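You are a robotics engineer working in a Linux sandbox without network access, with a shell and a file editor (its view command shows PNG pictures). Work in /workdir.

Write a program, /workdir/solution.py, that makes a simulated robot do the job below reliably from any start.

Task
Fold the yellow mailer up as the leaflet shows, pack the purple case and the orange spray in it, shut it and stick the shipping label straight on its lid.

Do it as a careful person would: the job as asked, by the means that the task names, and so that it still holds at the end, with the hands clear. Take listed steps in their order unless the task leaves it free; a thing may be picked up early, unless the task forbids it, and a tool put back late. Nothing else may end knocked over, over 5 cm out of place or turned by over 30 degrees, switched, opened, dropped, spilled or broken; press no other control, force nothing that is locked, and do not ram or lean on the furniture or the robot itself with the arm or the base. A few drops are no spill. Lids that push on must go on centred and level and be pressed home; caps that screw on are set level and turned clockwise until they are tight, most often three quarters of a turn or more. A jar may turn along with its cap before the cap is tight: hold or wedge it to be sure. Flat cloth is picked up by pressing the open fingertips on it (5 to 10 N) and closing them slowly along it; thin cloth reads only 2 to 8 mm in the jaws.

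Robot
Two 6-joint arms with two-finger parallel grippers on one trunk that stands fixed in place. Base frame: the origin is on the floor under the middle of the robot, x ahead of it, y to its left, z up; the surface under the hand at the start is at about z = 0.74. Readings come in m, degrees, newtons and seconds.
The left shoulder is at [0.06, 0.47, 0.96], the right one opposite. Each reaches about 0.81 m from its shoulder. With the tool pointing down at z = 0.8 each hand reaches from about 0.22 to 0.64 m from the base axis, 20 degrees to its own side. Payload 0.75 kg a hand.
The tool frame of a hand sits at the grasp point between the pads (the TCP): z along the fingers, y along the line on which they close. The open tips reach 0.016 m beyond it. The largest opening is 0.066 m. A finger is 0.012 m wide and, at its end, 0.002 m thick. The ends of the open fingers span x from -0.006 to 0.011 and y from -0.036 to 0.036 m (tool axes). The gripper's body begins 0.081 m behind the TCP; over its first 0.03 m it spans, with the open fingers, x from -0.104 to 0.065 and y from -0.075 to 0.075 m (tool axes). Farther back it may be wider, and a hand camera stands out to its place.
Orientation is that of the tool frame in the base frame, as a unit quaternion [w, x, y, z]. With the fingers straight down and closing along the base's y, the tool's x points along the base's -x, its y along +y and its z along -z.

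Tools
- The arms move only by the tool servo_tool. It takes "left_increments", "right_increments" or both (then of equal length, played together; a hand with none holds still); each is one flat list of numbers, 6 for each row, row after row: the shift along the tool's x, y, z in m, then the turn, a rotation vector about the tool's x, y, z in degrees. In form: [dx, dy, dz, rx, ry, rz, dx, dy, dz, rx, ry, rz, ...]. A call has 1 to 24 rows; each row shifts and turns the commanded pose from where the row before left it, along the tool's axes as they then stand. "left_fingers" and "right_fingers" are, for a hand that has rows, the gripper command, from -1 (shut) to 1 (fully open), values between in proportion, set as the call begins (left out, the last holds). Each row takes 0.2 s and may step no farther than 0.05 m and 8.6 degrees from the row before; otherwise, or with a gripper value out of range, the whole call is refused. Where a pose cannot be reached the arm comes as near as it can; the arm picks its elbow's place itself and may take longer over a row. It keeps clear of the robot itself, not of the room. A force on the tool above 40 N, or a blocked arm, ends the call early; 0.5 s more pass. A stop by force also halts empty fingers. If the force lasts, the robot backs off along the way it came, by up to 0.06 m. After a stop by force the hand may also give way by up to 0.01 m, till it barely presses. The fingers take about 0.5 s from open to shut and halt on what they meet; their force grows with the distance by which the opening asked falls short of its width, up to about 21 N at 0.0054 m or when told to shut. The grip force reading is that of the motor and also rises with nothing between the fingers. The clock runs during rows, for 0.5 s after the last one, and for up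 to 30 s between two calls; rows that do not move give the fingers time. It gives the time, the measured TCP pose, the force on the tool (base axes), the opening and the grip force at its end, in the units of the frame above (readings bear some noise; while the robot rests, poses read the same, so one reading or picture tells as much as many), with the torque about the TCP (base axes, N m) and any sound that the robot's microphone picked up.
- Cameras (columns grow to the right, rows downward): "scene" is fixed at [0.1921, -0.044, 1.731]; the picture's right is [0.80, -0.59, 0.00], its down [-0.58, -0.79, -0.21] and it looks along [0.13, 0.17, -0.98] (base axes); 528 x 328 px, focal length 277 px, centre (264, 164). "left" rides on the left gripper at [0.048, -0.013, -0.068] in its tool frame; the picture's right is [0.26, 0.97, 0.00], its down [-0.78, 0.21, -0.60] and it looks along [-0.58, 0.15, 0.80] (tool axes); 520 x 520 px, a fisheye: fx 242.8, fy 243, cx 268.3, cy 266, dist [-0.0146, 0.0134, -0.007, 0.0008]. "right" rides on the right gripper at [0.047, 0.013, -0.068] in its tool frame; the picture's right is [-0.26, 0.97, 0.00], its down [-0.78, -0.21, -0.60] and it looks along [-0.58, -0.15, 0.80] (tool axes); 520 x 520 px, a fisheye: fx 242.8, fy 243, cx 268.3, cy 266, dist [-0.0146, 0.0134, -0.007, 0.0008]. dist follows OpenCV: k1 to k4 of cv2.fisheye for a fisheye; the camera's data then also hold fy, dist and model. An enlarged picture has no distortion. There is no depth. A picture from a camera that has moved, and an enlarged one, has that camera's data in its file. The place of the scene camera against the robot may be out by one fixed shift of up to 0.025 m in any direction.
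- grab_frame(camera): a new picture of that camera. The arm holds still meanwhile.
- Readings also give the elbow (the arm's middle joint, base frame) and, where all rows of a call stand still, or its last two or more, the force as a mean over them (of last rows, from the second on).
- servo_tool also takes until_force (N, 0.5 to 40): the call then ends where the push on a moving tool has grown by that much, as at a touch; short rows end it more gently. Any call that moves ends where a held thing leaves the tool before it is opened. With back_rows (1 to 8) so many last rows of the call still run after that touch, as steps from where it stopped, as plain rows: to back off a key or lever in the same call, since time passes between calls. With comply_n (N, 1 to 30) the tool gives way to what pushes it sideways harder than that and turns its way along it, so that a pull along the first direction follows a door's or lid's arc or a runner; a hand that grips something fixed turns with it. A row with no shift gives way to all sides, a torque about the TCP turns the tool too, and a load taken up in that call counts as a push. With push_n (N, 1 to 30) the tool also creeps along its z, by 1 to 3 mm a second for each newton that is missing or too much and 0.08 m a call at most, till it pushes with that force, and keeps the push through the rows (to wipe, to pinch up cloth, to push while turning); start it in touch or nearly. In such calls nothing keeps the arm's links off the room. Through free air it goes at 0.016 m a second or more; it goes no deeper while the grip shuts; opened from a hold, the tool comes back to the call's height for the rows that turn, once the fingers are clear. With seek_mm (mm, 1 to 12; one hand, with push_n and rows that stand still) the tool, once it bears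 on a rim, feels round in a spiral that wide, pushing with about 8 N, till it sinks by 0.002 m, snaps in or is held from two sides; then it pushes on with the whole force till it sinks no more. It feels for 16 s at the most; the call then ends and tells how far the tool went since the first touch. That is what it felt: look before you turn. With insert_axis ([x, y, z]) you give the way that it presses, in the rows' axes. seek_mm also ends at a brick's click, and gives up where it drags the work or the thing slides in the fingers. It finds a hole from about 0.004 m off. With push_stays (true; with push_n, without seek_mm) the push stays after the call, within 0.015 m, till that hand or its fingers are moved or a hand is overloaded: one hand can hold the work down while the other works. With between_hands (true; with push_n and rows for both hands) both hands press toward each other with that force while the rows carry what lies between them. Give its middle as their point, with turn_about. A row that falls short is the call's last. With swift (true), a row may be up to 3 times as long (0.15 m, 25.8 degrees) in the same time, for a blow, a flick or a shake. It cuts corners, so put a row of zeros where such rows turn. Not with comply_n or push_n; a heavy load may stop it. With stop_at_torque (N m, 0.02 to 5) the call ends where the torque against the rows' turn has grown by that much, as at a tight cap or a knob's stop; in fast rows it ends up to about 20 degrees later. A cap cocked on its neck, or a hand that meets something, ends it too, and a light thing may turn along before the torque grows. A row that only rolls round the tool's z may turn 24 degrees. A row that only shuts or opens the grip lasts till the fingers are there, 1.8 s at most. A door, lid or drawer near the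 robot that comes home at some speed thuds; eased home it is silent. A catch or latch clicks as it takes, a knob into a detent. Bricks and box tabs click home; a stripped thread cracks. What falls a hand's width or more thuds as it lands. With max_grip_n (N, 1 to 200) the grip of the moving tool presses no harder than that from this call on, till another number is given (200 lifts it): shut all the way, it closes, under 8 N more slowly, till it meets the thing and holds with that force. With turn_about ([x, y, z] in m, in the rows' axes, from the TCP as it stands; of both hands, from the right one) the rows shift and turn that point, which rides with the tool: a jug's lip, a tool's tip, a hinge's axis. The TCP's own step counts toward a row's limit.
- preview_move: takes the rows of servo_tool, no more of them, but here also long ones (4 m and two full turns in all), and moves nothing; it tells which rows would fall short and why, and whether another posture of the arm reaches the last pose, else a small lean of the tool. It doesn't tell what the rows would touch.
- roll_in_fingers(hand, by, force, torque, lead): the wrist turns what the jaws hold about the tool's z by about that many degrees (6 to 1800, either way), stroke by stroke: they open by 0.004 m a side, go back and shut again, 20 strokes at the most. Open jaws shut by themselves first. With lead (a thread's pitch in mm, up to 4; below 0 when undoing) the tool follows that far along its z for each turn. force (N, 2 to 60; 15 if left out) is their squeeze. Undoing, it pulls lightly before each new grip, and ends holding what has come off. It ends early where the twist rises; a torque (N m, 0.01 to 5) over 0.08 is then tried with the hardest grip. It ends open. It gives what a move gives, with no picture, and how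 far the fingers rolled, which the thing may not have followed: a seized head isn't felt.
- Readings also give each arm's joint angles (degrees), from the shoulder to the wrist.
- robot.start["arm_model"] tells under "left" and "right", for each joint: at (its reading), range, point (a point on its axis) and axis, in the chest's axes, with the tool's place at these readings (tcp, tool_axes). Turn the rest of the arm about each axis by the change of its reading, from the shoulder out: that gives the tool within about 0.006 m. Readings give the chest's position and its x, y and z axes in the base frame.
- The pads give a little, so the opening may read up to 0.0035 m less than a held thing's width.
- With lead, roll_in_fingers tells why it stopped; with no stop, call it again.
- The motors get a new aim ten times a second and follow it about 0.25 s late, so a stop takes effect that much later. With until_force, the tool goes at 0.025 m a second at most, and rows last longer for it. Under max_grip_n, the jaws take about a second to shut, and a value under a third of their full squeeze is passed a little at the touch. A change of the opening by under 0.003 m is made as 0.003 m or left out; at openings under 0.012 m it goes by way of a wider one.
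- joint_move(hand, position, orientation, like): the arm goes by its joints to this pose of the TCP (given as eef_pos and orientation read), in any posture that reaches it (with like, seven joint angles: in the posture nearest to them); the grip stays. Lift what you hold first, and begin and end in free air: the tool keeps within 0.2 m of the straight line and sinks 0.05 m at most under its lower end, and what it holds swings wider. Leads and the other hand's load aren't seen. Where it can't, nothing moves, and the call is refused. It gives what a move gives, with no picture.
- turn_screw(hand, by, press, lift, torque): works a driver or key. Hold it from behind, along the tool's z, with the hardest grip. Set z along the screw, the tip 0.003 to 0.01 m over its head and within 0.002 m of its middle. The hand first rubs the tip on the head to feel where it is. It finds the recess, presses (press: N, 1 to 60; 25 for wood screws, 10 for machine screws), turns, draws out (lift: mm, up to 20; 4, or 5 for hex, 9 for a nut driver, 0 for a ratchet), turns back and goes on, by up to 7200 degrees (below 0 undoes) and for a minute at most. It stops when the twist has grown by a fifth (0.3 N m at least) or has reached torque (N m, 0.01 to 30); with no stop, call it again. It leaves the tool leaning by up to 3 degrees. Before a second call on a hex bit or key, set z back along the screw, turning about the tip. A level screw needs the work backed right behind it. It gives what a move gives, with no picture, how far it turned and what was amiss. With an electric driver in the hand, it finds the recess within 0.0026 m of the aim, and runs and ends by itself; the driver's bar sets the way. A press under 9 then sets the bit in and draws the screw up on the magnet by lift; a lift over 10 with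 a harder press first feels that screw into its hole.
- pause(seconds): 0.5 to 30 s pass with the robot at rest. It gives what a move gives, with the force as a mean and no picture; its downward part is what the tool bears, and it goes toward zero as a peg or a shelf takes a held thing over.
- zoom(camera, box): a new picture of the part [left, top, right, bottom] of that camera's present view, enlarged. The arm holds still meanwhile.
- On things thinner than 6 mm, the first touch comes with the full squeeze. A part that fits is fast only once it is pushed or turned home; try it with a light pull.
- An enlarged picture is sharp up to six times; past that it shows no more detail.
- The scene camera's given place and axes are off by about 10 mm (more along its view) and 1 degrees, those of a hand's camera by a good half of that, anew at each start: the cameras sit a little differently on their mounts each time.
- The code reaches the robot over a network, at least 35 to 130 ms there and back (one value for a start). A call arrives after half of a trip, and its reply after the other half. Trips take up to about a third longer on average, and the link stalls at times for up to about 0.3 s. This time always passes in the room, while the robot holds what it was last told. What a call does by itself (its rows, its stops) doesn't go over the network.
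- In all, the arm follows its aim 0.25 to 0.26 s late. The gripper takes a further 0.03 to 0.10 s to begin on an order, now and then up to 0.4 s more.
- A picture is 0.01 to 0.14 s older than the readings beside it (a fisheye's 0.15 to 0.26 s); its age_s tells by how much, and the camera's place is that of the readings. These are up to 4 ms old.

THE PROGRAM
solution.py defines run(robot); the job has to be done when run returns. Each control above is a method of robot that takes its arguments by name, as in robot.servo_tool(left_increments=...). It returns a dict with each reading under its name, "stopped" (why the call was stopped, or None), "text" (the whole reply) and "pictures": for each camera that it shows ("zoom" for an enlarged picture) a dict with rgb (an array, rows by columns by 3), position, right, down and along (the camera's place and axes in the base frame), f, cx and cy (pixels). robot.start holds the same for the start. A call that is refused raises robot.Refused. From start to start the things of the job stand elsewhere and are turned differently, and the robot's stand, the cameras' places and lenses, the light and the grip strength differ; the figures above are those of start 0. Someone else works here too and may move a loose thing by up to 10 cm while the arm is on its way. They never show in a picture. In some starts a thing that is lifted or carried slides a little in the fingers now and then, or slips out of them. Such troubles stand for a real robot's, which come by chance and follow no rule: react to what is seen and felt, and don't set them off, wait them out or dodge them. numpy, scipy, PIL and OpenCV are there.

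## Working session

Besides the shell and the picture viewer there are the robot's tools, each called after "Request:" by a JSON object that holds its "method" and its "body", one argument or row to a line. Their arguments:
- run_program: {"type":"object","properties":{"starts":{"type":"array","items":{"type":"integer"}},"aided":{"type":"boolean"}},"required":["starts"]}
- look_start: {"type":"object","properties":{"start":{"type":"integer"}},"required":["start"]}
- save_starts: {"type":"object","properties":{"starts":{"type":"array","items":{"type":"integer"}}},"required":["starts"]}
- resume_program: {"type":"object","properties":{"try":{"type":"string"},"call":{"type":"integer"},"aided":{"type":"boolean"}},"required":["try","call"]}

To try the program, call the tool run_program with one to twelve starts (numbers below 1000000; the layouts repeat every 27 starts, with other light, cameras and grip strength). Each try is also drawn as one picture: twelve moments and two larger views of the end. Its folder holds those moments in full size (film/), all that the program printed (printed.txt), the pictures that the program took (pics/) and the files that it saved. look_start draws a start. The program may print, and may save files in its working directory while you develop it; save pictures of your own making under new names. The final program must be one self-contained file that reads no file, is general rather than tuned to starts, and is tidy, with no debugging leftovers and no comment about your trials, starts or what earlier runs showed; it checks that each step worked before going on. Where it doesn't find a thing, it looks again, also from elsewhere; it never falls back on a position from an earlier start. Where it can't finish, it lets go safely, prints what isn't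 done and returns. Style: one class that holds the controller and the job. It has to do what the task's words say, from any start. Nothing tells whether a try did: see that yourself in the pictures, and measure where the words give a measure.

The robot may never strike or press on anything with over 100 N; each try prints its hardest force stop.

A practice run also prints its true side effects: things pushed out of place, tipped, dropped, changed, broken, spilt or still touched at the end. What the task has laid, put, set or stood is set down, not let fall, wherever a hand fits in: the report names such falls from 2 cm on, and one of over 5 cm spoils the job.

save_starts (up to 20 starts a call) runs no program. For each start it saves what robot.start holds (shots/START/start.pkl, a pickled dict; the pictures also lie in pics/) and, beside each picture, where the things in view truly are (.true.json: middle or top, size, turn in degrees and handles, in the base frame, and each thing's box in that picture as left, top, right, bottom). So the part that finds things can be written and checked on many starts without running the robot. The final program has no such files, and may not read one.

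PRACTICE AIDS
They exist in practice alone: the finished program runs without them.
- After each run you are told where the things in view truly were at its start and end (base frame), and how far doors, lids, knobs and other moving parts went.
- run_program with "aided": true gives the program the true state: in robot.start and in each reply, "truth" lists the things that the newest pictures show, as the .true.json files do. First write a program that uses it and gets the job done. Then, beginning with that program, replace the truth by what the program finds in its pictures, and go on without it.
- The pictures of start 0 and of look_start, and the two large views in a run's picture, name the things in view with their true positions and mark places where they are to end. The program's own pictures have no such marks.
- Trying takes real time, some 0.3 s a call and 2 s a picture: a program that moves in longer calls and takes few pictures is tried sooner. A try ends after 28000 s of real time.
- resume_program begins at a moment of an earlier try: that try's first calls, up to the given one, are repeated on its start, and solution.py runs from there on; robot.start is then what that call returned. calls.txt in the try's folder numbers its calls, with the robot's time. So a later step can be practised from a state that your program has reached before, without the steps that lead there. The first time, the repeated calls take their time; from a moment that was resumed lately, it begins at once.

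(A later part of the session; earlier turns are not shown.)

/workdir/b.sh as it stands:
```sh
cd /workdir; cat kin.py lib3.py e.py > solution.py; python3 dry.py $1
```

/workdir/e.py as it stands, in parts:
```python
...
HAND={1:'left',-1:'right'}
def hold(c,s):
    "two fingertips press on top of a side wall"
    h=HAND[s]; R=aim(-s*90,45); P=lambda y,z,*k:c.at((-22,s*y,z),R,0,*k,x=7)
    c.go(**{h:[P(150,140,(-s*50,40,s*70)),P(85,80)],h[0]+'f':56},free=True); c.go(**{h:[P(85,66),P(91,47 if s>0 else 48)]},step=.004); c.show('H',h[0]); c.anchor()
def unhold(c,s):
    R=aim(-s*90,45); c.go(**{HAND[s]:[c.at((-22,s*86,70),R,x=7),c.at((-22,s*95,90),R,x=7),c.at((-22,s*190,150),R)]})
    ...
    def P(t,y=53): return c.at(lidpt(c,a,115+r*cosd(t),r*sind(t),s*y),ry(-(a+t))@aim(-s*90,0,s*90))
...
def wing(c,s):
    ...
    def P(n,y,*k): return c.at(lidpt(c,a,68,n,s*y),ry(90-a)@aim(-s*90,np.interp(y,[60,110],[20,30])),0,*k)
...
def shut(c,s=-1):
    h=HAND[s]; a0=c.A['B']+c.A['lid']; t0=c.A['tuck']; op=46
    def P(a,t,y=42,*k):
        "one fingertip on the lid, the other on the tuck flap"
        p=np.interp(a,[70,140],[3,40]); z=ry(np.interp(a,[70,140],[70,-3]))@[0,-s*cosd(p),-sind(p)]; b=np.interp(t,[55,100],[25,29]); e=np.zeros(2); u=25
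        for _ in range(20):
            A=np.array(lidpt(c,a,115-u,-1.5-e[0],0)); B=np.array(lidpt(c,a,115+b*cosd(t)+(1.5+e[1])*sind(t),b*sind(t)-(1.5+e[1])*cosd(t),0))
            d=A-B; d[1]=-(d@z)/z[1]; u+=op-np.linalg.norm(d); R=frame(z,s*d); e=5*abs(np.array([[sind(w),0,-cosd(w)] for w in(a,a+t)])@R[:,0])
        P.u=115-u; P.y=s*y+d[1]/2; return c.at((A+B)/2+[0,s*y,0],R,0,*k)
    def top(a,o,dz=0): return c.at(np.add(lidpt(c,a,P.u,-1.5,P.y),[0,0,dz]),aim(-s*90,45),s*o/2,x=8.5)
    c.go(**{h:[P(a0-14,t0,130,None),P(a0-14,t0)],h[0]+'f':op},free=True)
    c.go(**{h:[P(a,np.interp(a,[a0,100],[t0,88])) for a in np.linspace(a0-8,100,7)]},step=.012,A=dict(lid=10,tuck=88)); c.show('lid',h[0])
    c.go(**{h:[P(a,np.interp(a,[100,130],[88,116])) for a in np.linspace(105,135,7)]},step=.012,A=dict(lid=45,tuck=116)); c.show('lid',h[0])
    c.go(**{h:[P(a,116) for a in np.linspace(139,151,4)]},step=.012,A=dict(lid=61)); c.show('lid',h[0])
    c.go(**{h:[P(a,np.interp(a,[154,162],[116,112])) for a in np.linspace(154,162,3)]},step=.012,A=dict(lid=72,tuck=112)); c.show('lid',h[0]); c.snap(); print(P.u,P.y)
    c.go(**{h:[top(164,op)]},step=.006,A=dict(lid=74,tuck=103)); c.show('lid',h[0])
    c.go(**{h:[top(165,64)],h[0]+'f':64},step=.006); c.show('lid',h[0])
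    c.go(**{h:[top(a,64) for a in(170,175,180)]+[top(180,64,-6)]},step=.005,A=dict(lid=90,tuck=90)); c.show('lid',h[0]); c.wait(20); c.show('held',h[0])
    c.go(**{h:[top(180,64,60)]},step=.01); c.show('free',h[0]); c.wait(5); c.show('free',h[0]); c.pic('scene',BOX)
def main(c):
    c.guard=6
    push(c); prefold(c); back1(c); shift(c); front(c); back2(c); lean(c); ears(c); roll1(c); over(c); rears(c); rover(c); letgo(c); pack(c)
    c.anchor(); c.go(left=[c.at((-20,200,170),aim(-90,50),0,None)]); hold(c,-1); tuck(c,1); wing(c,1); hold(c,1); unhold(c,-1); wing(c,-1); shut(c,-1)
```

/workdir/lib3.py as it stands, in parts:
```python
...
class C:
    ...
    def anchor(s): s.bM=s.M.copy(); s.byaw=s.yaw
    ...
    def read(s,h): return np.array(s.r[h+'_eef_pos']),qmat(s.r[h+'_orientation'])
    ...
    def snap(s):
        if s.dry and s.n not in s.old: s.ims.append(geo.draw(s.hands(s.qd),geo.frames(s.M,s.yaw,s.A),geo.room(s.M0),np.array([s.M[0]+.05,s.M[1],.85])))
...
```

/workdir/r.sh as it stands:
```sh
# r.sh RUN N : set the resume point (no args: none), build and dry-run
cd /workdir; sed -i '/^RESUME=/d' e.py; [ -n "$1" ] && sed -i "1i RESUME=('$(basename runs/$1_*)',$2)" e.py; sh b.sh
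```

```bash
cd /workdir && cat geo.py vis.py pv.py dry.py; tail -45 runs/062_start0/printed.txt | cut -c1-230; tail -30 runs/062_start0/calls.txt | cut -c1-100
```

```text
"offline geometry: articulated blank, grippers, room; clearances and drawing (dev only)"
import numpy as np, cv2
from kin import *
def mir(P,sx,sy): return [(x*sx,y*sy) for x,y in P]
def sym(P): return P+[(x,-y) for x,y in P[::-1]]
EAR=[(62.1,85),(119.9,85),(118.1,115.2),(103.8,140),(66,140),(62.1,135.6)]
WING=[(124.8,77),(125.9,85.9),(129.8,94.6),(136.4,103.7),(146.7,113.7),(160.9,124),(173,131.1),(211.3,131.2),(230.6,77)]
# name: parent, pivot, axis, polygon
PAN={'floor':(None,(0,0),(0,0),sym([(-59,88),(59,88)])),
 'F':('floor',(-59,0),(0,1),sym([(-111.4,.1),(-112.8,5.2),(-116.7,9.2),(-122.1,10.8),(-122.2,85.3),(-59,85.3)])),
 'B':('floor',(59,0),(0,-1),sym([(59,85.3),(122,85.3)])),
 'lid':('B',(122,0),(0,-1),sym([(122,77.8),(237,77.8)])),
 'tuck':('lid',(237,0),(0,-1),sym([(237,72.7),(271.9,72.7),(280.3,71),(287.5,66.2),(292.2,59.1),(293.9,50.7)]))}
for n,s in(('L',1),('R',-1)):
    PAN[n+'fe']=('F',(0,85*s),(s,0),mir(EAR,-1,s)); PAN[n+'be']=('B',(0,85*s),(s,0),mir(EAR,1,s)); PAN[n+'w']=('lid',(0,77*s),(s,0),mir(WING,1,s))
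    PAN[n+'o']=('floor',(0,88*s),(s,0),mir([(-60.7,88),(60.7,88),(60.7,151),(-60.7,151)],1,s))
    PAN[n+'t']=(n+'o',(0,151*s),(s,0),mir([(-56.4,151),(56.4,151),(56.4,158),(-56.4,158)],1,s))
    PAN[n+'i']=(n+'t',(0,158*s),(s,0),mir([(-56.4,158),(56.4,158),(53.4,219.3),(43.5,219.3),(40.5,222.2),(21.5,222.2),(18.5,219.3),(-18.5,219.3),(-21.5,222.2),(-40.5,222.2),(-43.5,219.3),(-53.4,219.3)],1,s))
NAMES={'front wall':'F','back wall':'B','lid':'lid','tuck flap':'tuck'}
for n,s in(('L','left '),('R','right ')): NAMES.update({s+'front ear':n+'fe',s+'back ear':n+'be',s+'lid wing':n+'w',s+'outer wall':n+'o',s+'wall top':n+'t',s+'inner wall':n+'i'})
def frames(M,yaw,A):
    "flat coordinates (m, z=0 mid card) -> world"
    R=rz(yaw); t=np.array([M[0],M[1],.7495+A.get('lift',0)*1e-3])
    for k,ax,pv in(('pitch',(0,-1,0),(-.059,0,0)),('rollL',(-1,0,0),(0,.088,0)),('rollR',(1,0,0),(0,-.088,0))):
        Q=rot(np.array(ax)*A.get(k,0)); t=t+R@(pv-Q@pv); R=R@Q
    T={'floor':(R,t)}
    for n,(par,pv,ax,_) in PAN.items():
        if par:
            R,t=T[par]; Q=rot(np.array([*ax,0])*A.get(n,0)); p=np.array([*pv,0])*1e-3; T[n]=(R@Q,t+R@(p-Q@p))
    return T
def polysdf(P,G):
    P=np.array(P,float)*1e-3; a=P[None]; b=np.roll(P,-1,0)[None]; g=G[:,None,:2]; e=b-a
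    t=np.clip(((g-a)*e).sum(-1)/(e*e).sum(-1),0,1); d=np.linalg.norm(g-a-e*t[...,None],axis=-1).min(1)
    cr=((a[...,1]>g[...,1])!=(b[...,1]>g[...,1]))&(g[...,0]<a[...,0]+(g[...,1]-a[...,1])*e[...,0]/np.where(e[...,1]==0,1e-9,e[...,1]))
    d=np.where(cr.sum(1)%2,-d,d); z=abs(G[:,2])-.0015
    return np.minimum(np.maximum(d,z),0)+np.hypot(np.maximum(d,0),np.maximum(z,0))
def boxsdf(lo,hi,G):
    d=np.maximum(np.array(lo)-G,G-np.array(hi)); return np.minimum(d.max(1),0)+np.linalg.norm(np.maximum(d,0),axis=1)
SEC=[(0,-2,9,0,2),(-8,-5,10.5,0,4.5),(-50,-20.5,18,4.4,23),(-68,-27,27,6,25),(-90,-27,27,7,26)]
def ring(x0,x1,y0,y1,z,st):
    nx,ny=int((x1-x0)/st)+2,int((y1-y0)/st)+2
    return [(x,y,z) for x in np.linspace(x0,x1,nx) for y in(y0,y1)]+[(x,y,z) for y in np.linspace(y0,y1,ny) for x in(x0,x1)]
S_=np.array(SEC[::-1],float)
FING=np.array([p for z in[*np.arange(0,-90,-2.)] for p in ring(*[np.interp(z,S_[:,0],S_[:,k]) for k in(1,2,3,4)],z,4 if z>-20 else 9)])*1e-3
def blocks(h): 
    c=-13 if h=='left' else 13
    return {'rail':((-19,-76,-117),(19,76,-88)),'cam':((36,c-14,-112),(65,c+14,-84)),'mount':((-116,-24,-158),(-40,24,-108)),'body':((-40,-38,-150),(38,38,-100)),'wrist':((-33,-33,-250),(33,33,-150))}
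def surf(lo,hi,st=8):
    g=np.stack(np.meshgrid(*[np.linspace(a,b,int((b-a)/st)+2) for a,b in zip(lo,hi)],indexing='ij'),-1).reshape(-1,3)
    return g[((g==lo)|(g==hi)).any(1)]*1e-3
BODY={h:{k:surf(*v) for k,v in blocks(h).items()} for h in SH}
def hand(h,p,R,op,q=None):
    P={'f+':FING+[0,op/2,0],'f-':(FING+[0,op/2,0])*[1,-1,1],**BODY[h]}; P={k:p+v@R.T for k,v in P.items()}
    if q is not None:
        _,_,e,w=fk(h,q,True); u=(w-e)/.3; n=frame(u,[0,0,1])
        P['arm']=np.array([e+u*t+.035*(n[:,0]*np.cos(a)+n[:,1]*np.sin(a)) for t in np.linspace(0,.3,20) for a in np.arange(0,6.28,.6)])
    return P
def room(M0):
    x,y=M0[:2]
    return {'platform':((-.3,-.62,.775),(.177,.62,.848)),'board':((x-.133,y-.39,.6),(x+.317,y+.39,.748)),'feeder':((x+.094,y-.372,.7),(x+.212,y-.252,.823)),'label':((x+.07,y-.337,.8225),(x+.15,y-.287,.8235)),'table':((.1,-.6,.6),(1,.7,.74)),**{f'leaflet{i}':((x+.35+i*.015,y-.2,.7),(x+.6,y+.22,.745+i*.013)) for i in range(0,8)}}
from scipy.spatial import cKDTree
def clear(H,T,Rm,lim=.012,things={}):
    "H: hand -> parts; returns {(hand,part,obstacle):distance} for all below lim"
    out={}
    for h,P in H.items():
        for k,G in P.items():
            lo,hi=G.min(0)-lim,G.max(0)+lim
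            for n,b in Rm.items():
                if (lo<b[1]).all() and (hi>b[0]).all(): out[h[0],k,n]=boxsdf(*b,G).min()
            for n in('purple case','orange spray'):
                if n in things: t=things[n]; sz=np.array(t['size'])/2; out[h[0],k,n[7:]]=boxsdf(-sz,sz,(G-t['centre'])@rz(t['yaw'])).min()
            for n,(R,t) in T.items():
                L=(G-t)@R; poly=np.array(PAN[n][3])*1e-3; m=(abs(L[:,2])<lim+.002)&(L[:,:2]>poly.min(0)-lim).all(1)&(L[:,:2]<poly.max(0)+lim).all(1)
                if m.any(): out[h[0],k,n]=polysdf(PAN[n][3],L[m]).min()
    if len(H)==2:
        for k,G in H['left'].items():
            for j,Q in H['right'].items():
                if (G.min(0)-.03<Q.max(0)).all() and (G.max(0)+.03>Q.min(0)).all(): out['l',k,'r '+j]=cKDTree(Q).query(G[::2],distance_upper_bound=.03)[0].min()-.012
    return {k:v for k,v in out.items() if v<lim}
def draw(H,T,Rm,c,views=((180,89.9),(0,0),(90,0),(40,30)),size=380,span=.6):
    ims=[]
    for az,el in views:
        W=rz(az)@ry(el); d,r,u=W[:,0],-W[:,1],W[:,2]
        if el>80: r,u=np.array([0,-1,0]),np.array([1,0,0])
        im=np.full((size,size,3),255,np.uint8); px=lambda G:np.round(np.c_[(G-c)@r,-(G-c)@u]*size/span+size/2).astype(np.int32); it=[]
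        for n,(lo,hi) in Rm.items():
            G=np.array([[x,y,z] for x in(lo[0],hi[0]) for y in(lo[1],hi[1]) for z in(max(lo[2],.74),hi[2])]); cv2.polylines(im,[cv2.convexHull(px(G))],True,(90,160,90))
        for n,(R,t) in T.items():
            G=np.c_[np.array(PAN[n][3])*1e-3,np.zeros(len(PAN[n][3]))]@R.T+t; it.append((G.mean(0)@d,px(G),(235,190,50) if R[:,2]@d<0 else (200,140,30)))
        for h,P in H.items():
            for k,G in P.items(): it.append((G.mean(0)@d,cv2.convexHull(px(G)),(120,130,200) if h=='left' else (200,120,120)))
        for _,P,col in sorted(it,key=lambda a:-a[0]):
            o=im.copy(); cv2.fillPoly(o,[P],col); im=cv2.addWeighted(o,.7,im,.3,0); cv2.polylines(im,[P],True,(40,40,40))
        ims.append(im)
    return np.hstack(ims)
import numpy as np, json, cv2
from PIL import Image
def load(path):
    path=path.rsplit('.',1)[0] if path.endswith(('.png','.json')) else path
    d=json.load(open(path+'.json')); d={k:(np.array(v) if isinstance(v,list) else v) for k,v in d.items()}
    d['rgb']=np.array(Image.open(path+'.png').convert('RGB')); return d
def camR(c):
    R=np.c_[c['right'],c['down'],c['along']]; u,_,v=np.linalg.svd(R); return u@v
def proj(c,P,pos=None,R=None):
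    R=camR(c) if R is None else R; pos=c['position'] if pos is None else pos
    q=(np.asarray(P,float)-pos)@R
    if c.get('model')=='fisheye':
        r=np.hypot(q[...,0],q[...,1])+1e-12; t=np.arctan2(r,q[...,2]); k=c['dist']
        td=t*(1+k[0]*t**2+k[1]*t**4+k[2]*t**6+k[3]*t**8)
        return np.stack([c['cx']+c['f']*td*q[...,0]/r,c['cy']+c['fy']*td*q[...,1]/r],-1)
    return np.stack([c['cx']+c['f']*q[...,0]/q[...,2],c['cy']+c['f']*q[...,1]/q[...,2]],-1)
def rectify(c,x0,x1,y0,y1,z,res,**k):
    xs=np.arange(x1,x0,-res); ys=np.arange(y1,y0,-res)
    X,Y=np.meshgrid(xs,ys,indexing='ij'); uv=proj(c,np.stack([X,Y,np.full_like(X,z)],-1),**k).astype(np.float32)
    return cv2.remap(c['rgb'],uv[...,0],uv[...,1],cv2.INTER_CUBIC),(uv[...,0]>1)&(uv[...,1]>1)&(uv[...,0]<c['rgb'].shape[1]-2)&(uv[...,1]<c['rgb'].shape[0]-2)
from scipy.optimize import least_squares
from scipy.spatial.transform import Rotation as Rot
from scipy.ndimage import map_coordinates
def rays(c,uv):
    x=(uv[...,0]-c['cx'])/c['f']; y=(uv[...,1]-c['cy'])/c.get('fy',c['f'])
    if c.get('model')=='fisheye':
        td=np.hypot(x,y)+1e-12; t=td.copy(); k=c['dist']
        for _ in range(5): t=td/(1+k[0]*t**2+k[1]*t**4+k[2]*t**6+k[3]*t**8)
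        return np.stack([np.sin(t)*x/td,np.sin(t)*y/td,np.cos(t)],-1)
    d=np.stack([x,y,np.ones_like(x)],-1); return d/np.linalg.norm(d,axis=-1,keepdims=True)
HALF=[(-111.4,0),(-112.8,5.2),(-116.7,9.2),(-122.1,10.8),(-122.2,85.3),(-119.9,85.3),(-118.1,115.2),(-103.8,140),(-66,140),(-62.1,135.6),(-62.1,86),(-59.7,86),(-60.8,95.6),(-60.7,152.3),(-56.4,152.4),(-53.4,219.3),(-43.5,219.3),(-40.5,222.2),(-21.5,222.2),(-18.5,219.3),(18.5,219.3),(21.5,222.2),(40.5,222.2),(43.5,219.3),(53.4,219.3),(56.4,152.4),(60.7,152.3),(60.8,95.6),(59.7,86),(62.1,86),(62.1,135.6),(66,140),(103.8,140),(118.1,115.2),(119.9,85.3),(122.9,85.3),(122.9,77.8),(124.8,77.8),(125.9,85.9),(129.8,94.6),(136.4,103.7),(146.7,113.7),(160.9,124),(173,131.1),(211.3,131.2),(230.6,77.8),(237.7,77.8),(237.7,72.7),(271.9,72.7),(280.3,71),(287.5,66.2),(292.2,59.1),(293.9,50.7)]
OUT=np.array(HALF+[(x,-y) for x,y in HALF[::-1][:-1]])
def sdf():
    k=4; im=np.zeros((600*k,600*k),np.uint8)
    P=lambda q:np.round((np.array(q)[:,::-1]+[300,220])*k*16).astype(np.int32)
    cv2.fillPoly(im,[P(OUT)],1,shift=4)
    for a in(1,-1):
        for b in(1,-1): cv2.fillPoly(im,[P([(a*18.9,b*79.4),(a*43.3,b*79.4),(a*43.3,b*84.1),(a*18.9,b*84.1)])],0,shift=4)
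    d=(cv2.distanceTransform(1-im,cv2.DIST_L2,5)-cv2.distanceTransform(im,cv2.DIST_L2,5))/k
    return lambda G:map_coordinates(d,[(G[:,0]*1e3+220)*k,(G[:,1]*1e3+300)*k],order=1,mode='nearest')*1e-3
SDF=sdf()
def edges(c):
    g=cv2.GaussianBlur(c['rgb'].astype(np.float32),(0,0),.8); R,G,B=g[...,0],g[...,1],g[...,2]
    yel=(R>G*1.03)&(B<.55*G)&(R>70); grn=(G>R*1.15)&(G>B*1.05)&(G>25)
    Y=R-B; gx=cv2.Sobel(Y,cv2.CV_32F,1,0)/8; gy=cv2.Sobel(Y,cv2.CV_32F,0,1)/8; m=np.hypot(gx,gy)
    v,u=np.nonzero(m>8); n=np.c_[gx[v,u],gy[v,u]]/m[v,u,None]; p=np.c_[u,v].astype(float)
    at=lambda I,q,o=1:map_coordinates(I,q[:,::-1].T,order=o,mode='nearest')
    a,b,m0=at(m,p-n),at(m,p+n),m[v,u]
    ok=(m0>=a)&(m0>b)&at(yel,p+3*n,0)&at(grn,p-3*n,0)
    t=.5*(a-b)/(a-2*m0+b-1e-9)
    return (p+n*t[:,None])[ok]
def fitflat(c,M,uv=None):
    uv=edges(c) if uv is None else uv; d=rays(c,uv); R0=camR(c); p0=c['position']
    def res(a):
        R=Rot.from_rotvec(a[:3]).as_matrix()@R0; p=p0+a[3:]*.2; w=d@R.T; t=(.751-p[2])/np.minimum(w[:,2],-.05)
        return np.r_[SDF(p+w*t[:,None]-M)/t*243*np.sqrt(np.minimum(-w[:,2],1).clip(.05)),a*10]
    a=np.zeros(6)
    for s in(10,4,1.5,.6): r=least_squares(res,a,loss='cauchy',f_scale=s,x_scale=.01,diff_step=None,jac=lambda a:np.stack([(res(a+e)-res(a-e))/2e-3 for e in np.eye(6)*1e-3],1),max_nfev=25); a=r.x
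    e=res(a)[:-6]
    return p0+a[3:]*.2,Rot.from_rotvec(a[:3]).as_matrix()@R0,(abs(e)<1).mean(),len(e),np.median(abs(e))
"montage of the pictures in the last run's log: pv.py [run] [cols] [scale] [indices]"
import sys,pickle,glob,numpy as np
from PIL import Image,ImageDraw
run=sorted(glob.glob('runs/*'))[-1] if len(sys.argv)<2 or sys.argv[1]=='-' else glob.glob(f'runs/{sys.argv[1]}_*')[0]
L=[l for l in pickle.load(open(run+'/log.pkl','rb')) if 'pic' in l]
cols=int(sys.argv[2]) if len(sys.argv)>2 else 3; sc=float(sys.argv[3]) if len(sys.argv)>3 else 1
if len(sys.argv)>4: L=eval('[l for i,l in enumerate(L) for n,cam in [(l["n"],l["cam"])] if '+sys.argv[4]+']')
ims=[Image.fromarray(l['pic']['rgb']) for l in L]
w=int(528*sc); rows=[ims[i:i+cols] for i in range(0,len(ims),cols)]; hs=[int(max(i.height for i in r)*sc) for r in rows]
W=Image.new('RGB',(w*cols,sum(hs))); D=ImageDraw.Draw(W)
for k,(i,l) in enumerate(zip(ims,L)):
    o=((k%cols)*w,sum(hs[:k//cols])); W.paste(i.resize((int(i.width*sc),int(i.height*sc)),Image.LANCZOS),o); D.text((o[0]+3,o[1]+3),str(l['n']),fill=(255,0,0),font_size=16)
W.save('tmp/a.png'); print(run,W.size)
"dry run of solution.py with a perfect stand-in robot: catches crashes and unreachable poses"
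import sys,pickle,numpy as np,os
from kin import *
class Dry:
    class Refused(Exception): pass
    def __init__(s,start): s.start=start; s.r=dict(start); s.q={h:joints(start,h) for h in SH}; s.P={h:(np.array(start[h+'_eef_pos']),qmat(start[h+'_orientation'])) for h in SH}
    def servo_tool(s,**a):
        r=dict(s.r)
        for h in SH:
            p,R=s.P[h]
            for row in np.reshape(a.get(h+'_increments',[]),(-1,6)):
                if np.linalg.norm(row[:3])>.05 or np.linalg.norm(row[3:])>8.6: print('REFUSED',h,row)
                p=p+R@row[:3]; R=R@rot(row[3:]); s.q[h]=ik(h,p,R,s.q[h])
            s.P[h]=(p,R); x=Rot.from_matrix(R).as_quat()
            r[h+'_eef_pos']=list(p); r[h+'_orientation']=[x[3],*x[:3]]; r[h+'_joint angles']=list(np.insert(s.q[h]*SG[h],2,0))
        s.r=r; return r
    def grab_frame(s,camera): return {**s.r,'pictures':s.pics}
    def zoom(s,camera,box): return {**s.r,'pictures':{'zoom':s.pics[camera]}}
    def pause(s,seconds): return s.r
if __name__=='__main__':
    g={}; exec(open('solution.py').read(),g); st=pickle.load(open(f'shots/{sys.argv[1] if len(sys.argv)>1 else 0}/start.pkl','rb')); pics=st['pictures']
    import json,glob; st['truth']=sum((json.load(open(f))['things'] for f in sorted(glob.glob(f'shots/{sys.argv[1] if len(sys.argv)>1 else 0}/pics/*.true.json'))),[])
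    if g.get('RESUME'):
        st=[l for l in pickle.load(open(f"runs/{g['RESUME'][0]}/log.pkl",'rb')) if l['n']==g['RESUME'][1]][0]['r']; st['pictures']=pics
    d=Dry(st); d.pics=pics; os.chdir('tmp'); g['run'](d)
218 Lw l err[1.  1.5 2.8] F[1 2 3] op43.9 M [86 17] 0.0 0 Lw=109.7 Lbe=89.5? Rbe=90.0 lid=-22.9 B=90.0 Ro=90.4 Rt=80.3 Lo=89.6? Lt=81.1 Li=98.2? F=89.5 Rfe=90.0 tuck=53.1 Lfe=89.5? Ri=99.0
220 Lw l err[1.1 1.6 3. ] F[-10   7   4] op36.0 M [86 17] 0.0 0 Lw=141.6 Lbe=89.5? Rbe=90.0 lid=-20.5 B=90.0 Ro=90.4 Rt=80.6 Lo=89.6? Lt=81.1 Li=98.2? F=89.5 Rfe=90.0 tuck=52.7 Lfe=89.5? Ri=98.7
221 Lw l err[1.4 1.2 2.5] F[-7  4  2] op21.1 M [86 17] 0.0 0 Lw=161.6 Lbe=89.5? Rbe=90.0 lid=-15.4 B=90.6 Ro=90.4 Rt=80.6 Lo=89.6? Lt=81.1 Li=98.2? F=89.5 Rfe=90.0 tuck=52.7 Lfe=89.5? Ri=98.7
225 free l err[ 1.  -0.9  4.2] F[10 -1 -6] op66.0 M [86 17] 0.0 0 Lw=96.4 Lbe=89.5? Rbe=90.0 lid=-19.8 B=90.9 Ro=90.4 Rt=80.7 Lo=89.6? Lt=81.1? Li=98.2? F=89.5 Rfe=90.0 tuck=52.7? Lfe=89.5? Ri=98.6
227 H l err[ 7.2 -7.5 20.3] F[-3 -3 22] op56.1 M [86 17] 0.0 0 Lw=96.4 Lbe=89.5? Rbe=89.8 lid=-19.8? B=90.6 Ro=90.2 Rt=80.7 Lo=89.5 Lt=93.2 Li=86.2 F=89.4 Rfe=89.8 tuck=52.7? Lfe=89.5 Ri=98.6
230 slot r err[ 0.7  3.  -1. ] F[-6 -3  2] op5.0 M [86 17] 0.0 0 Lw=96.4 Lbe=89.5? Rbe=89.5 lid=-19.8 B=90.6 Ro=90.2? Rt=80.7 Lo=89.6 Lt=94.9 Li=85.4 F=89.6 Rfe=89.8? tuck=52.6 Lfe=89.5 Ri=98.6?
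231 Rw r err[-0.9  0.1  1.9] F[-12 -15   1] op5.9 M [86 20] 0.0 2 Lw=96.3 Lbe=89.5? Rbe=89.5 Rw=48.8 lid=-23.7 B=90.0 Ro=90.2? Rt=80.8 Lo=89.6 Lt=95.1 Li=85.3 F=89.6 Rfe=89.8? tuck=52.6 Lfe=89.5 Ri=98.6?
232 Rw r err[-2.8  4.2  2.1] F[-10 -21   1] op6.6 M [86 20] 0.0 1 Lw=96.3 Lbe=89.5? Rbe=89.5 Rw=93.0 lid=-22.4 B=90.0 Ro=90.2? Rt=80.8 Lo=89.5 Lt=95.1 Li=85.2 F=89.6 Rfe=89.8? tuck=52.6 Lfe=89.5 Ri=98.6?
234 back r err[0.5 0.7 3.9] F[ 2  4 -6] op5.0 M [86 22] 0.0 0 Lw=96.2 Lbe=89.5? Rbe=89.5 Rw=55.1 lid=-23.0 B=90.0 Ro=90.2? Rt=80.8 Lo=89.6 Lt=95.0 Li=85.2 F=89.6 Rfe=89.8? tuck=52.5 Lfe=89.5 Ri=98.6?
236 free r err[-1.  -0.7  1. ] F[ 9 11  0] op24.1 M [86 22] 0.0 0 Lw=96.2 Lbe=89.5? Rbe=89.5? Rw=53.6 lid=-23.0 B=90.1 Ro=90.2? Rt=80.8? Lo=89.6 Lt=95.0 Li=85.2 F=89.6 Rfe=89.8? tuck=52.5 Lfe=89.5 Ri=98.6?
238 Rw r err[ 1.4 -1.2 -0.3] F[-14 -12   4] op44.2 M [86 22] 0.0 1 Lw=96.2 Lbe=89.5? Rbe=89.5 Rw=101.4 lid=-24.4 B=90.0 Ro=90.2? Rt=80.8 Lo=89.7 Lt=95.0 Li=85.2 F=89.6 Rfe=89.8? tuck=52.5 Lfe=89.5 Ri=98.6?
240 Rw r err[ 1.1  0.6 -0.9] F[-5 -5  3] op33.7 M [86 22] 0.0 1 Lw=96.2 Lbe=89.5? Rbe=89.5? Rw=144.6 lid=-23.6 B=89.8 Ro=90.2? Rt=80.8 Lo=89.6 Lt=95.0 Li=85.1 F=89.6 Rfe=89.8? tuck=52.5 Lfe=89.5 Ri=98.6?
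241 Rw r err[ 1.1  0.8 -1.4] F[-2 -3  3] op22.4 M [86 22] 0.0 0 Lw=96.2 Lbe=89.5? Rbe=89.5? Rw=159.2 lid=-19.1 B=90.0 Ro=90.2? Rt=80.8 Lo=89.6 Lt=95.0 Li=85.1 F=89.6 Rfe=89.8? tuck=52.5 Lfe=89.5 Ri=98.6?
245 free r err[-0.3  0.5 -2.3] F[14  7 -6] op66.0 M [86 22] 0.0 0 Lw=96.1 Lbe=89.5? Rbe=89.5? Rw=95.0 lid=-21.0 B=90.0 Ro=90.2? Rt=80.8 Lo=89.6 Lt=95.0 Li=85.1 F=89.6 Rfe=89.8? tuck=52.5? Lfe=89.5 Ri=98.6?
247 lid r err[1.2 0.7 6.4] F[14  9 -4] op46.2 M [86 23] 0.0 0 Lw=96.1 Lbe=89.5? Rbe=89.5? Rw=95.0 lid=12.4 B=90.3 Ro=90.2? Rt=80.8 Lo=89.6 Lt=95.0 Li=85.0 F=89.6 Rfe=89.8? tuck=67.1 Lfe=89.5 Ri=98.6?
248 lid r err[-0.6  3.   9.5] F[ 9 10 -1] op46.5 M [86 23] 0.0 0 Lw=105.0 Lbe=89.5? Rbe=89.5? Rw=95.0 lid=42.5 B=90.5 Ro=90.2? Rt=80.8 Lo=89.6 Lt=95.0 Li=85.0 F=89.7 Rfe=89.8? tuck=102.3 Lfe=89.5 Ri=98.5
249 lid r err[-3.   3.6  4.4] F[1 2 5] op48.2 M [86 23] 0.0 0 Lw=112.7 Lbe=89.5? Rbe=89.5? Rw=95.0 lid=57.0 B=91.1 Ro=90.2? Rt=80.8 Lo=89.6 Lt=95.0 Li=85.0 F=89.4 Rfe=89.5 tuck=105.5 Lfe=89.5 Ri=98.4
250 STOP l err[ 6.4 -7.2 17.3] F[1 0 2] op56.1 r err[ 6.2  3.3 16.2] F[-1 -3  1] op45.2 M [86 23] 0.0 0 Lw=115.3 Lbe=89.5? Rbe=89.5? Rw=95.0 lid=59.5 B=91.1 Ro=90.2? Rt=80.9 Lo=89.6 Lt=95.0 Li=85.0 F=89.4 Rfe=89.5 tuck=110.4 Lfe=8
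STOP stopped in row 2 (right hand): the held thing left the tool; the commanded pose is now the measured one
251 lid r err[3.8 1.7 7.8] F[2 2 7] op44.9 M [86 23] 0.0 0 Lw=120.4 Lbe=89.5? Rbe=89.5? Rw=95.0 lid=63.6 B=90.9 Ro=90.2? Rt=80.9 Lo=89.6 Lt=95.0 Li=85.0 F=89.4 Rfe=89.5 tuck=115.5 Lfe=89.5 Ri=98.4
79.29099199393704 -33.80842088667143
252 lid r err[ 9.4 -0.4  7.6] F[-3 -9  6] op45.5 M [86 23] 0.0 0 Lw=120.5 Lbe=89.5? Rbe=89.5? Rw=95.0 lid=64.0 B=91.2 Ro=90.2? Rt=80.9 Lo=89.6 Lt=95.1 Li=84.9 F=89.4 Rfe=89.5 tuck=115.3 Lfe=89.5 Ri=98.4
253 lid r err[7.3 0.5 9.9] F[12 11 -2] op64.0 M [86 23] 0.0 0 Lw=120.5 Lbe=89.5? Rbe=89.5? Rw=95.0 lid=64.0 B=91.2 Ro=90.2? Rt=80.9 Lo=89.6 Lt=95.1 Li=84.9 F=89.7 Rfe=89.5 tuck=115.3 Lfe=89.5 Ri=98.4?
254 lid r err[14.2  4.4 32.4] F[ 3 -3 21] op64.0 M [86 23] 0.0 0 Lw=121.4 Lbe=89.5? Rbe=89.5? Rw=95.0 lid=65.2 B=90.5 Ro=90.2? Rt=80.9 Lo=89.5 Lt=95.3 Li=84.7 F=89.7 Rfe=89.5 tuck=114.5 Lfe=89.5 Ri=98.4?
255 held r err[13.6  4.8 30.7] F[ 2 -2 19] op64.4 M [86 23] -1.0 0 Lw=133.8 Lbe=89.5? Rbe=89.5? Rw=94.9 lid=67.0 B=90.0 Ro=90.2? Rt=80.9 Lo=89.5 Lt=95.4 Li=84.5 F=89.7 Rfe=89.5 tuck=113.5 Lfe=89.5 Ri=98.4?
256 free r err[ 1.9 -0.8  0.1] F[-1 -1 -8] op63.7 M [86 23] -1.0 0 Lw=136.2 Lbe=89.5? Rbe=89.5? Rw=94.9 lid=66.8 B=90.2 Ro=90.2? Rt=80.9 Lo=89.4 Lt=95.4 Li=84.5 F=89.7 Rfe=89.5 tuck=113.5 Lfe=89.5 Ri=98.4?
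257 free r err[1.8 0.3 4.1] F[ 2  3 -6] op63.7 M [86 23] -1.0 0 Lw=136.2 Lbe=89.5? Rbe=89.5? Rw=94.9 lid=66.5 B=90.3 Ro=90.2? Rt=80.9 Lo=89.5 Lt=95.3 Li=84.5 F=89.7 Rfe=89.5? tuck=113.5 Lfe=89.5 Ri=98.4?
229 560.2 s servo_tool
230 561.5 s servo_tool
231 564.6 s servo_tool
232 567.2 s servo_tool
233 573.8 s pause
234 576.5 s servo_tool
235 577.5 s servo_tool
236 578.9 s servo_tool
237 583.6 s servo_tool
238 586.2 s servo_tool
239 587.2 s servo_tool
240 589.8 s servo_tool
241 590.6 s servo_tool
242 599.2 s pause
243 600.8 s servo_tool
244 602.2 s servo_tool
245 604.2 s servo_tool
246 608.5 s servo_tool
247 611.9 s servo_tool
248 614.4 s servo_tool
249 616.5 s servo_tool
250 617.9 s servo_tool
251 619.3 s servo_tool
252 621.9 s servo_tool
253 622.9 s servo_tool
254 625.1 s servo_tool
255 645.8 s pause
256 648.0 s servo_tool
257 653.6 s pause
258 653.8 s zoom
```

```bash
cd /workdir && python3 - <<'P'
s=open('e.py').read()
s=s.replace("wing(c,-1); shut(c,-1)","wing(c,-1); unhold(c,1); shut(c,-1)")
s=s.replace("    h=HAND[s]; a0=c.A['B']+c.A['lid']; t0=c.A['tuck']; op=46","    c.anchor(); h=HAND[s]; a0=c.A['B']+c.A['lid']; t0=c.A['tuck']; op=46")
s=s.replace("step=.012,A=dict(lid=10,tuck=88))","step=.012,free=True,A=dict(lid=10,tuck=88))").replace("step=.012,A=dict(lid=45,tuck=116))","step=.012,free=True,A=dict(lid=45,tuck=116))").replace("step=.012,A=dict(lid=61))","step=.012,free=True,A=dict(lid=61))")
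open('e.py','w').write(s)
P
sh r.sh 062 245 | grep -v touch
```

```text
246 J {'l': [-5, 4, 128, -60, 57, 120]} | l.f/Lo=6 l.f/Lt=3 l.f/Li=5
247 J {'r': [33, 61, 56, 105, 64, -22]} | 
248 J {'r': [38, 46, 74, 91, 62, -79]} | r.f/tuck=-0 r.f/lid=-0
249 J {'r': [47, 37, 86, 71, 38, -93]} | 
250 J {'r': [50, 36, 90, 72, 31, -113]} | 
251 J {'r': [51, 37, 92, 78, 30, -137]} | r.f/Rw=5
79.29099199393704 -33.80842088667143
252 J {'r': [53, 38, 85, 57, 33, -79]} | 
253 J {'r': [54, 37, 87, 58, 32, -80]} | 
254 J {'r': [54, 40, 88, 64, 30, -86]} | r.f/spray=1
256 J {'r': [54, 33, 86, 51, 34, -71]} | 
```

Request:
{"method": "resume_program", "body": {
  "try": "062_start0",
  "call": 245,
  "aided": true
}}

```text
start 0: the program ran to its end; ended at 654 s after 13 calls; force stops 0; side effects: order box lid is still touched; picture: runs/063_start0/film.png
truly, at the start (base frame, m): yellow mailer middle [0.3, 0.076, 0.749], turned -90.0 degrees; purple case middle [0.306, 0.376, 0.759], turned -174.0 degrees; yellow mailer inside top [0.304, 0.076, 0.751], turned -90.0 degrees; orange spray middle [0.539, 0.348, 0.765], turned -96.0 degrees; shipping label middle [0.41, -0.236, 0.823], turned -90.0 degrees; yellow mailer right back ear middle [0.389, -0.035, 0.749], turned to 0.0 degrees (shut 90.0, open 0.0); yellow mailer right outer wall middle [0.3, -0.044, 0.749], turned to 0.0 degrees (shut 90.0, open 0.0); yellow mailer right wall top middle [0.3, -0.079, 0.749], turned to -0.0 degrees (shut 90.0, open 0.0); yellow mailer right inner wall middle [0.3, -0.113, 0.749], turned to -0.0 degrees (shut 90.0, open 0.0); yellow mailer back wall middle [0.391, 0.076, 0.749], turned to -0.0 degrees (shut 90.0, open 0.0); packing board middle [0.392, 0.076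, 0.744], turned -90.0 degrees; yellow mailer right lid wing middle [0.48, -0.024, 0.749], turned to 0.0 degrees (shut 90.0, open 0.0); yellow mailer right front ear middle [0.211, -0.035, 0.749], turned to -0.0 degrees (shut 90.0, open 0.0); yellow mailer lid middle [0.479, 0.076, 0.749], turned to 0.0 degrees (shut 90.0, open 0.0); yellow mailer front wall middle [0.21, 0.076, 0.749], turned to 0.0 degrees (shut 90.0, open 0.0); label feeder middle [0.453, -0.236, 0.785], turned -90.0 degrees
truly, at the end (base frame, m): yellow mailer middle [0.396, 0.103, 0.749], turned -84.0 degrees; purple case middle [0.392, 0.104, 0.762], turned -175.0 degrees; yellow mailer inside top [0.4, 0.104, 0.751], turned -84.0 degrees; orange spray middle [0.383, 0.102, 0.79], turned -175.0 degrees; shipping label middle [0.411, -0.236, 0.823], turned -90.0 degrees; yellow mailer tuck flap middle [0.329, 0.096, 0.869], turned to 41.8 degrees (shut 90.0, open 0.0); yellow mailer lid middle [0.405, 0.104, 0.843], turned to 56.7 degrees (shut 90.0, open 0.0); yellow mailer right lid wing middle [0.4, 0.028, 0.824], turned to 94.8 degrees (shut 90.0, open 0.0); yellow mailer right wall top middle [0.405, 0.019, 0.813], turned to 80.8 degrees (shut 90.0, open 0.0); yellow mailer front wall middle [0.338, 0.097, 0.781], turned to 90.8 degrees (shut 90.0, open 0.0); yellow mailer right front ear middle [0.373, 0.015, 0.779], turned to 89.5 degrees (shut 90.0, open 0.0); yellow mailer right inner wall middle [0.405, 0.022, 0.783], turned to 98.4 degrees (shut 90.0, open 0.0); yellow mailer right outer wall middle [0.405, 0.015, 0.781], turned to 89.6 degrees (shut 90.0, open 0.0); yellow mailer left lid wing middle [0.384, 0.177, 0.824], turned to 96.1 degrees (shut 90.0, open 0.0); yellow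 mailer left wall top middle [0.387, 0.188, 0.812], turned to 94.2 degrees (shut 90.0, open 0.0); yellow mailer right back ear middle [0.437, 0.022, 0.779], turned to 89.5 degrees (shut 90.0, open 0.0)
truly, parts that move: yellow mailer right back ear turns from 90 (shut) to 0 (open) degrees: 0 at the start, 0 to 90 on the way, 89.5 at the end; yellow mailer right outer wall turns from 90 (shut) to 0 (open) degrees: 0 at the start, 0 to 90.4 on the way, 89.6 at the end; yellow mailer right wall top turns from 90 (shut) to 0 (open) degrees: -0 at the start, -0 to 80.8 on the way, 80.8 at the end; yellow mailer right inner wall turns from 90 (shut) to 0 (open) degrees: -0 at the start, -0 to 99 on the way, 98.4 at the end; yellow mailer back wall turns from 90 (shut) to 0 (open) degrees: -0 at the start, -0 to 91.2 on the way, 91.2 at the end; yellow mailer right lid wing turns from 90 (shut) to 0 (open) degrees: 0 at the start, -1.3 to 159.8 on the way, 94.8 at the end; yellow mailer right front ear turns from 90 (shut) to 0 (open) degrees: -0 at the start, -0 to 90 on the way, 89.5 at the end; yellow mailer lid turns from 90 (shut) to 0 (open) degrees: 0 at the start, -25.4 to 87 on the way, 56.7 at the end
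248 lid r err[-0.1  1.3  6.2] F[14 11 -3] op46.2 M [83 26] 0.0 0 Lw=96.1 Lbe=89.5? Rbe=89.5 Rw=95.0 lid=12.9 B=90.6 Ro=89.6 Rt=80.8 Lo=89.6? Lt=95.0 Li=85.0? F=89.4 Rfe=89.5 tuck=65.7 Lfe=89.5? Ri=98.5
249 lid r err[-0.6  0.9  4.9] F[11 12 -2] op44.6 M [89 26] 2.0 0 Lw=96.1 Lbe=89.5? Rbe=89.5 Rw=95.0 lid=44.9 B=91.0 Ro=89.6 Rt=80.8 Lo=89.6? Lt=95.0? Li=85.0? F=89.6 Rfe=89.5 tuck=98.5 Lfe=89.5? Ri=98.5
250 lid r err[0.3 0.5 1.7] F[2 2 6] op45.9 M [93 26] 5.0 0 Lw=96.1? Lbe=89.5? Rbe=89.5 Rw=94.9 lid=62.0 B=91.2 Ro=89.6 Rt=80.8 Lo=89.6? Lt=95.0? Li=85.0? F=89.6 Rfe=89.5 tuck=89.9 Lfe=89.5? Ri=98.5
251 lid r err[-1.3  0.4 -0.1] F[2 2 5] op44.9 M [95 27] 6.0 0 Lw=96.1 Lbe=89.5? Rbe=89.5 Rw=94.9 lid=73.5 B=91.1 Ro=89.6 Rt=80.8 Lo=89.6? Lt=95.0? Li=85.0? F=89.7 Rfe=89.5 tuck=76.0 Lfe=89.5? Ri=98.5
79.29099199393704 -33.80842088667143
252 lid r err[ 2.7 -1.6  1. ] F[ -9 -11   5] op44.6 M [96 27] 6.0 0 Lw=96.1 Lbe=89.5? Rbe=89.5 Rw=94.9 lid=73.7 B=91.1 Ro=89.6 Rt=80.8 Lo=89.6? Lt=95.0? Li=85.0? F=89.7 Rfe=89.5 tuck=54.2 Lfe=89.5? Ri=98.5
253 lid r err[ 2.7 -1.6 -0.5] F[11 13 -4] op63.7 M [96 27] 6.0 0 Lw=96.1 Lbe=89.5? Rbe=89.5 Rw=94.9 lid=75.2 B=91.1 Ro=89.6 Rt=80.8 Lo=89.6? Lt=95.0? Li=85.0? F=89.7 Rfe=89.5 tuck=54.2 Lfe=89.5? Ri=98.5
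254 lid r err[ 2.9 -0.   8.4] F[ 4  3 10] op63.7 M [96 27] 6.0 0 Lw=96.1 Lbe=89.5? Rbe=89.5 Rw=94.9 lid=86.0 B=91.1 Ro=89.6 Rt=80.8 Lo=89.6? Lt=95.0? Li=85.0? F=89.8 Rfe=89.5 tuck=45.7 Lfe=89.5? Ri=98.5
255 held r err[ 2.  -0.3  6.6] F[0 0 9] op63.7 M [96 27] 6.0 0 Lw=96.1 Lbe=89.5? Rbe=89.5 Rw=94.9 lid=87.0 B=91.1 Ro=89.6 Rt=80.8 Lo=89.6? Lt=95.0? Li=85.0? F=91.2 Rfe=89.5 tuck=40.1 Lfe=89.5? Ri=98.5
256 free r err[-1.4 -2.1 -4.1] F[-1  0 -6] op63.7 M [96 27] 6.0 0 Lw=96.1 Lbe=89.5? Rbe=89.5 Rw=94.9 lid=58.4 B=91.1 Ro=89.6 Rt=80.8 Lo=89.6? Lt=94.2 Li=85.0? F=91.0 Rfe=89.5 tuck=41.8 Lfe=89.5? Ri=98.4
257 free r err[-0.6 -1.3 -0.7] F[ 1  2 -6] op63.7 M [96 27] 6.0 0 Lw=96.1 Lbe=89.5? Rbe=89.5 Rw=94.8 lid=56.7 B=91.1 Ro=89.6 Rt=80.8 Lo=89.6? Lt=94.2 Li=85.0? F=90.8 Rfe=89.5 tuck=41.8 Lfe=89.5? Ri=98.4
```

```bash
cd /workdir && python3 - <<'P'
s=open('e.py').read()
s=s.replace("wing(c,-1); unhold(c,1); shut(c,-1)","wing(c,-1); unhold(c,1); c.anchor(); hold(c,1,35); shut(c,-1)")
s=s.replace("def hold(c,s):","def hold(c,s,p=45):").replace("h=HAND[s]; R=aim(-s*90,45); P=lambda y,z,*k:c.at((-22,s*y,z),R,0,*k,x=7)","h=HAND[s]; R=aim(-s*90,p); P=lambda y,z,*k:c.at((-22,s*y,z),R,0,*k,x=7)")
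s=s.replace("c.snap(); print(P.u,P.y)","unhold(c,-s)")
s=s.replace("""    c.go(**{h:[top(180,64,60)]},step=.01)""","""    c.go(**{h:[top(180,64,120)]},step=.01)""")
open('e.py','w').write(s)
P
sh r.sh 063 246 | grep -v touch
```

```text
247 J {'l': [-19, 22, 128, -89, 50, 142]} | 
248 J {'l': [-18, 28, 128, -93, 50, 150]} | l.f/Lt=-1 l.f/Lo=-1 l.f/Li=0 l.f/Lfe=-1 l.f/F=5 l.f/Lbe=3
249 J {'r': [34, 61, 56, 105, 64, -22]} | 
250 J {'r': [39, 47, 74, 91, 62, -79]} | r.f/tuck=-0 r.f/lid=-0
251 J {'r': [48, 37, 85, 71, 38, -92]} | 
252 J {'r': [51, 37, 89, 72, 31, -112]} | 
253 J {'r': [52, 38, 92, 78, 29, -136]} | r.f/Rw=5
254 J {'l': [-4, 4, 129, -59, 58, 121]} dql=11 | l.f/Lw=2 l.f/Lt=-1 l.f/lid=3
255 J {'r': [53, 38, 84, 57, 33, -78]} | 
256 J {'r': [54, 37, 86, 58, 31, -79]} | 
257 J {'r': [54, 40, 87, 63, 29, -85]} | r.f/spray=1
259 J {'r': [54, 28, 81, 42, 41, -59]} | 
```

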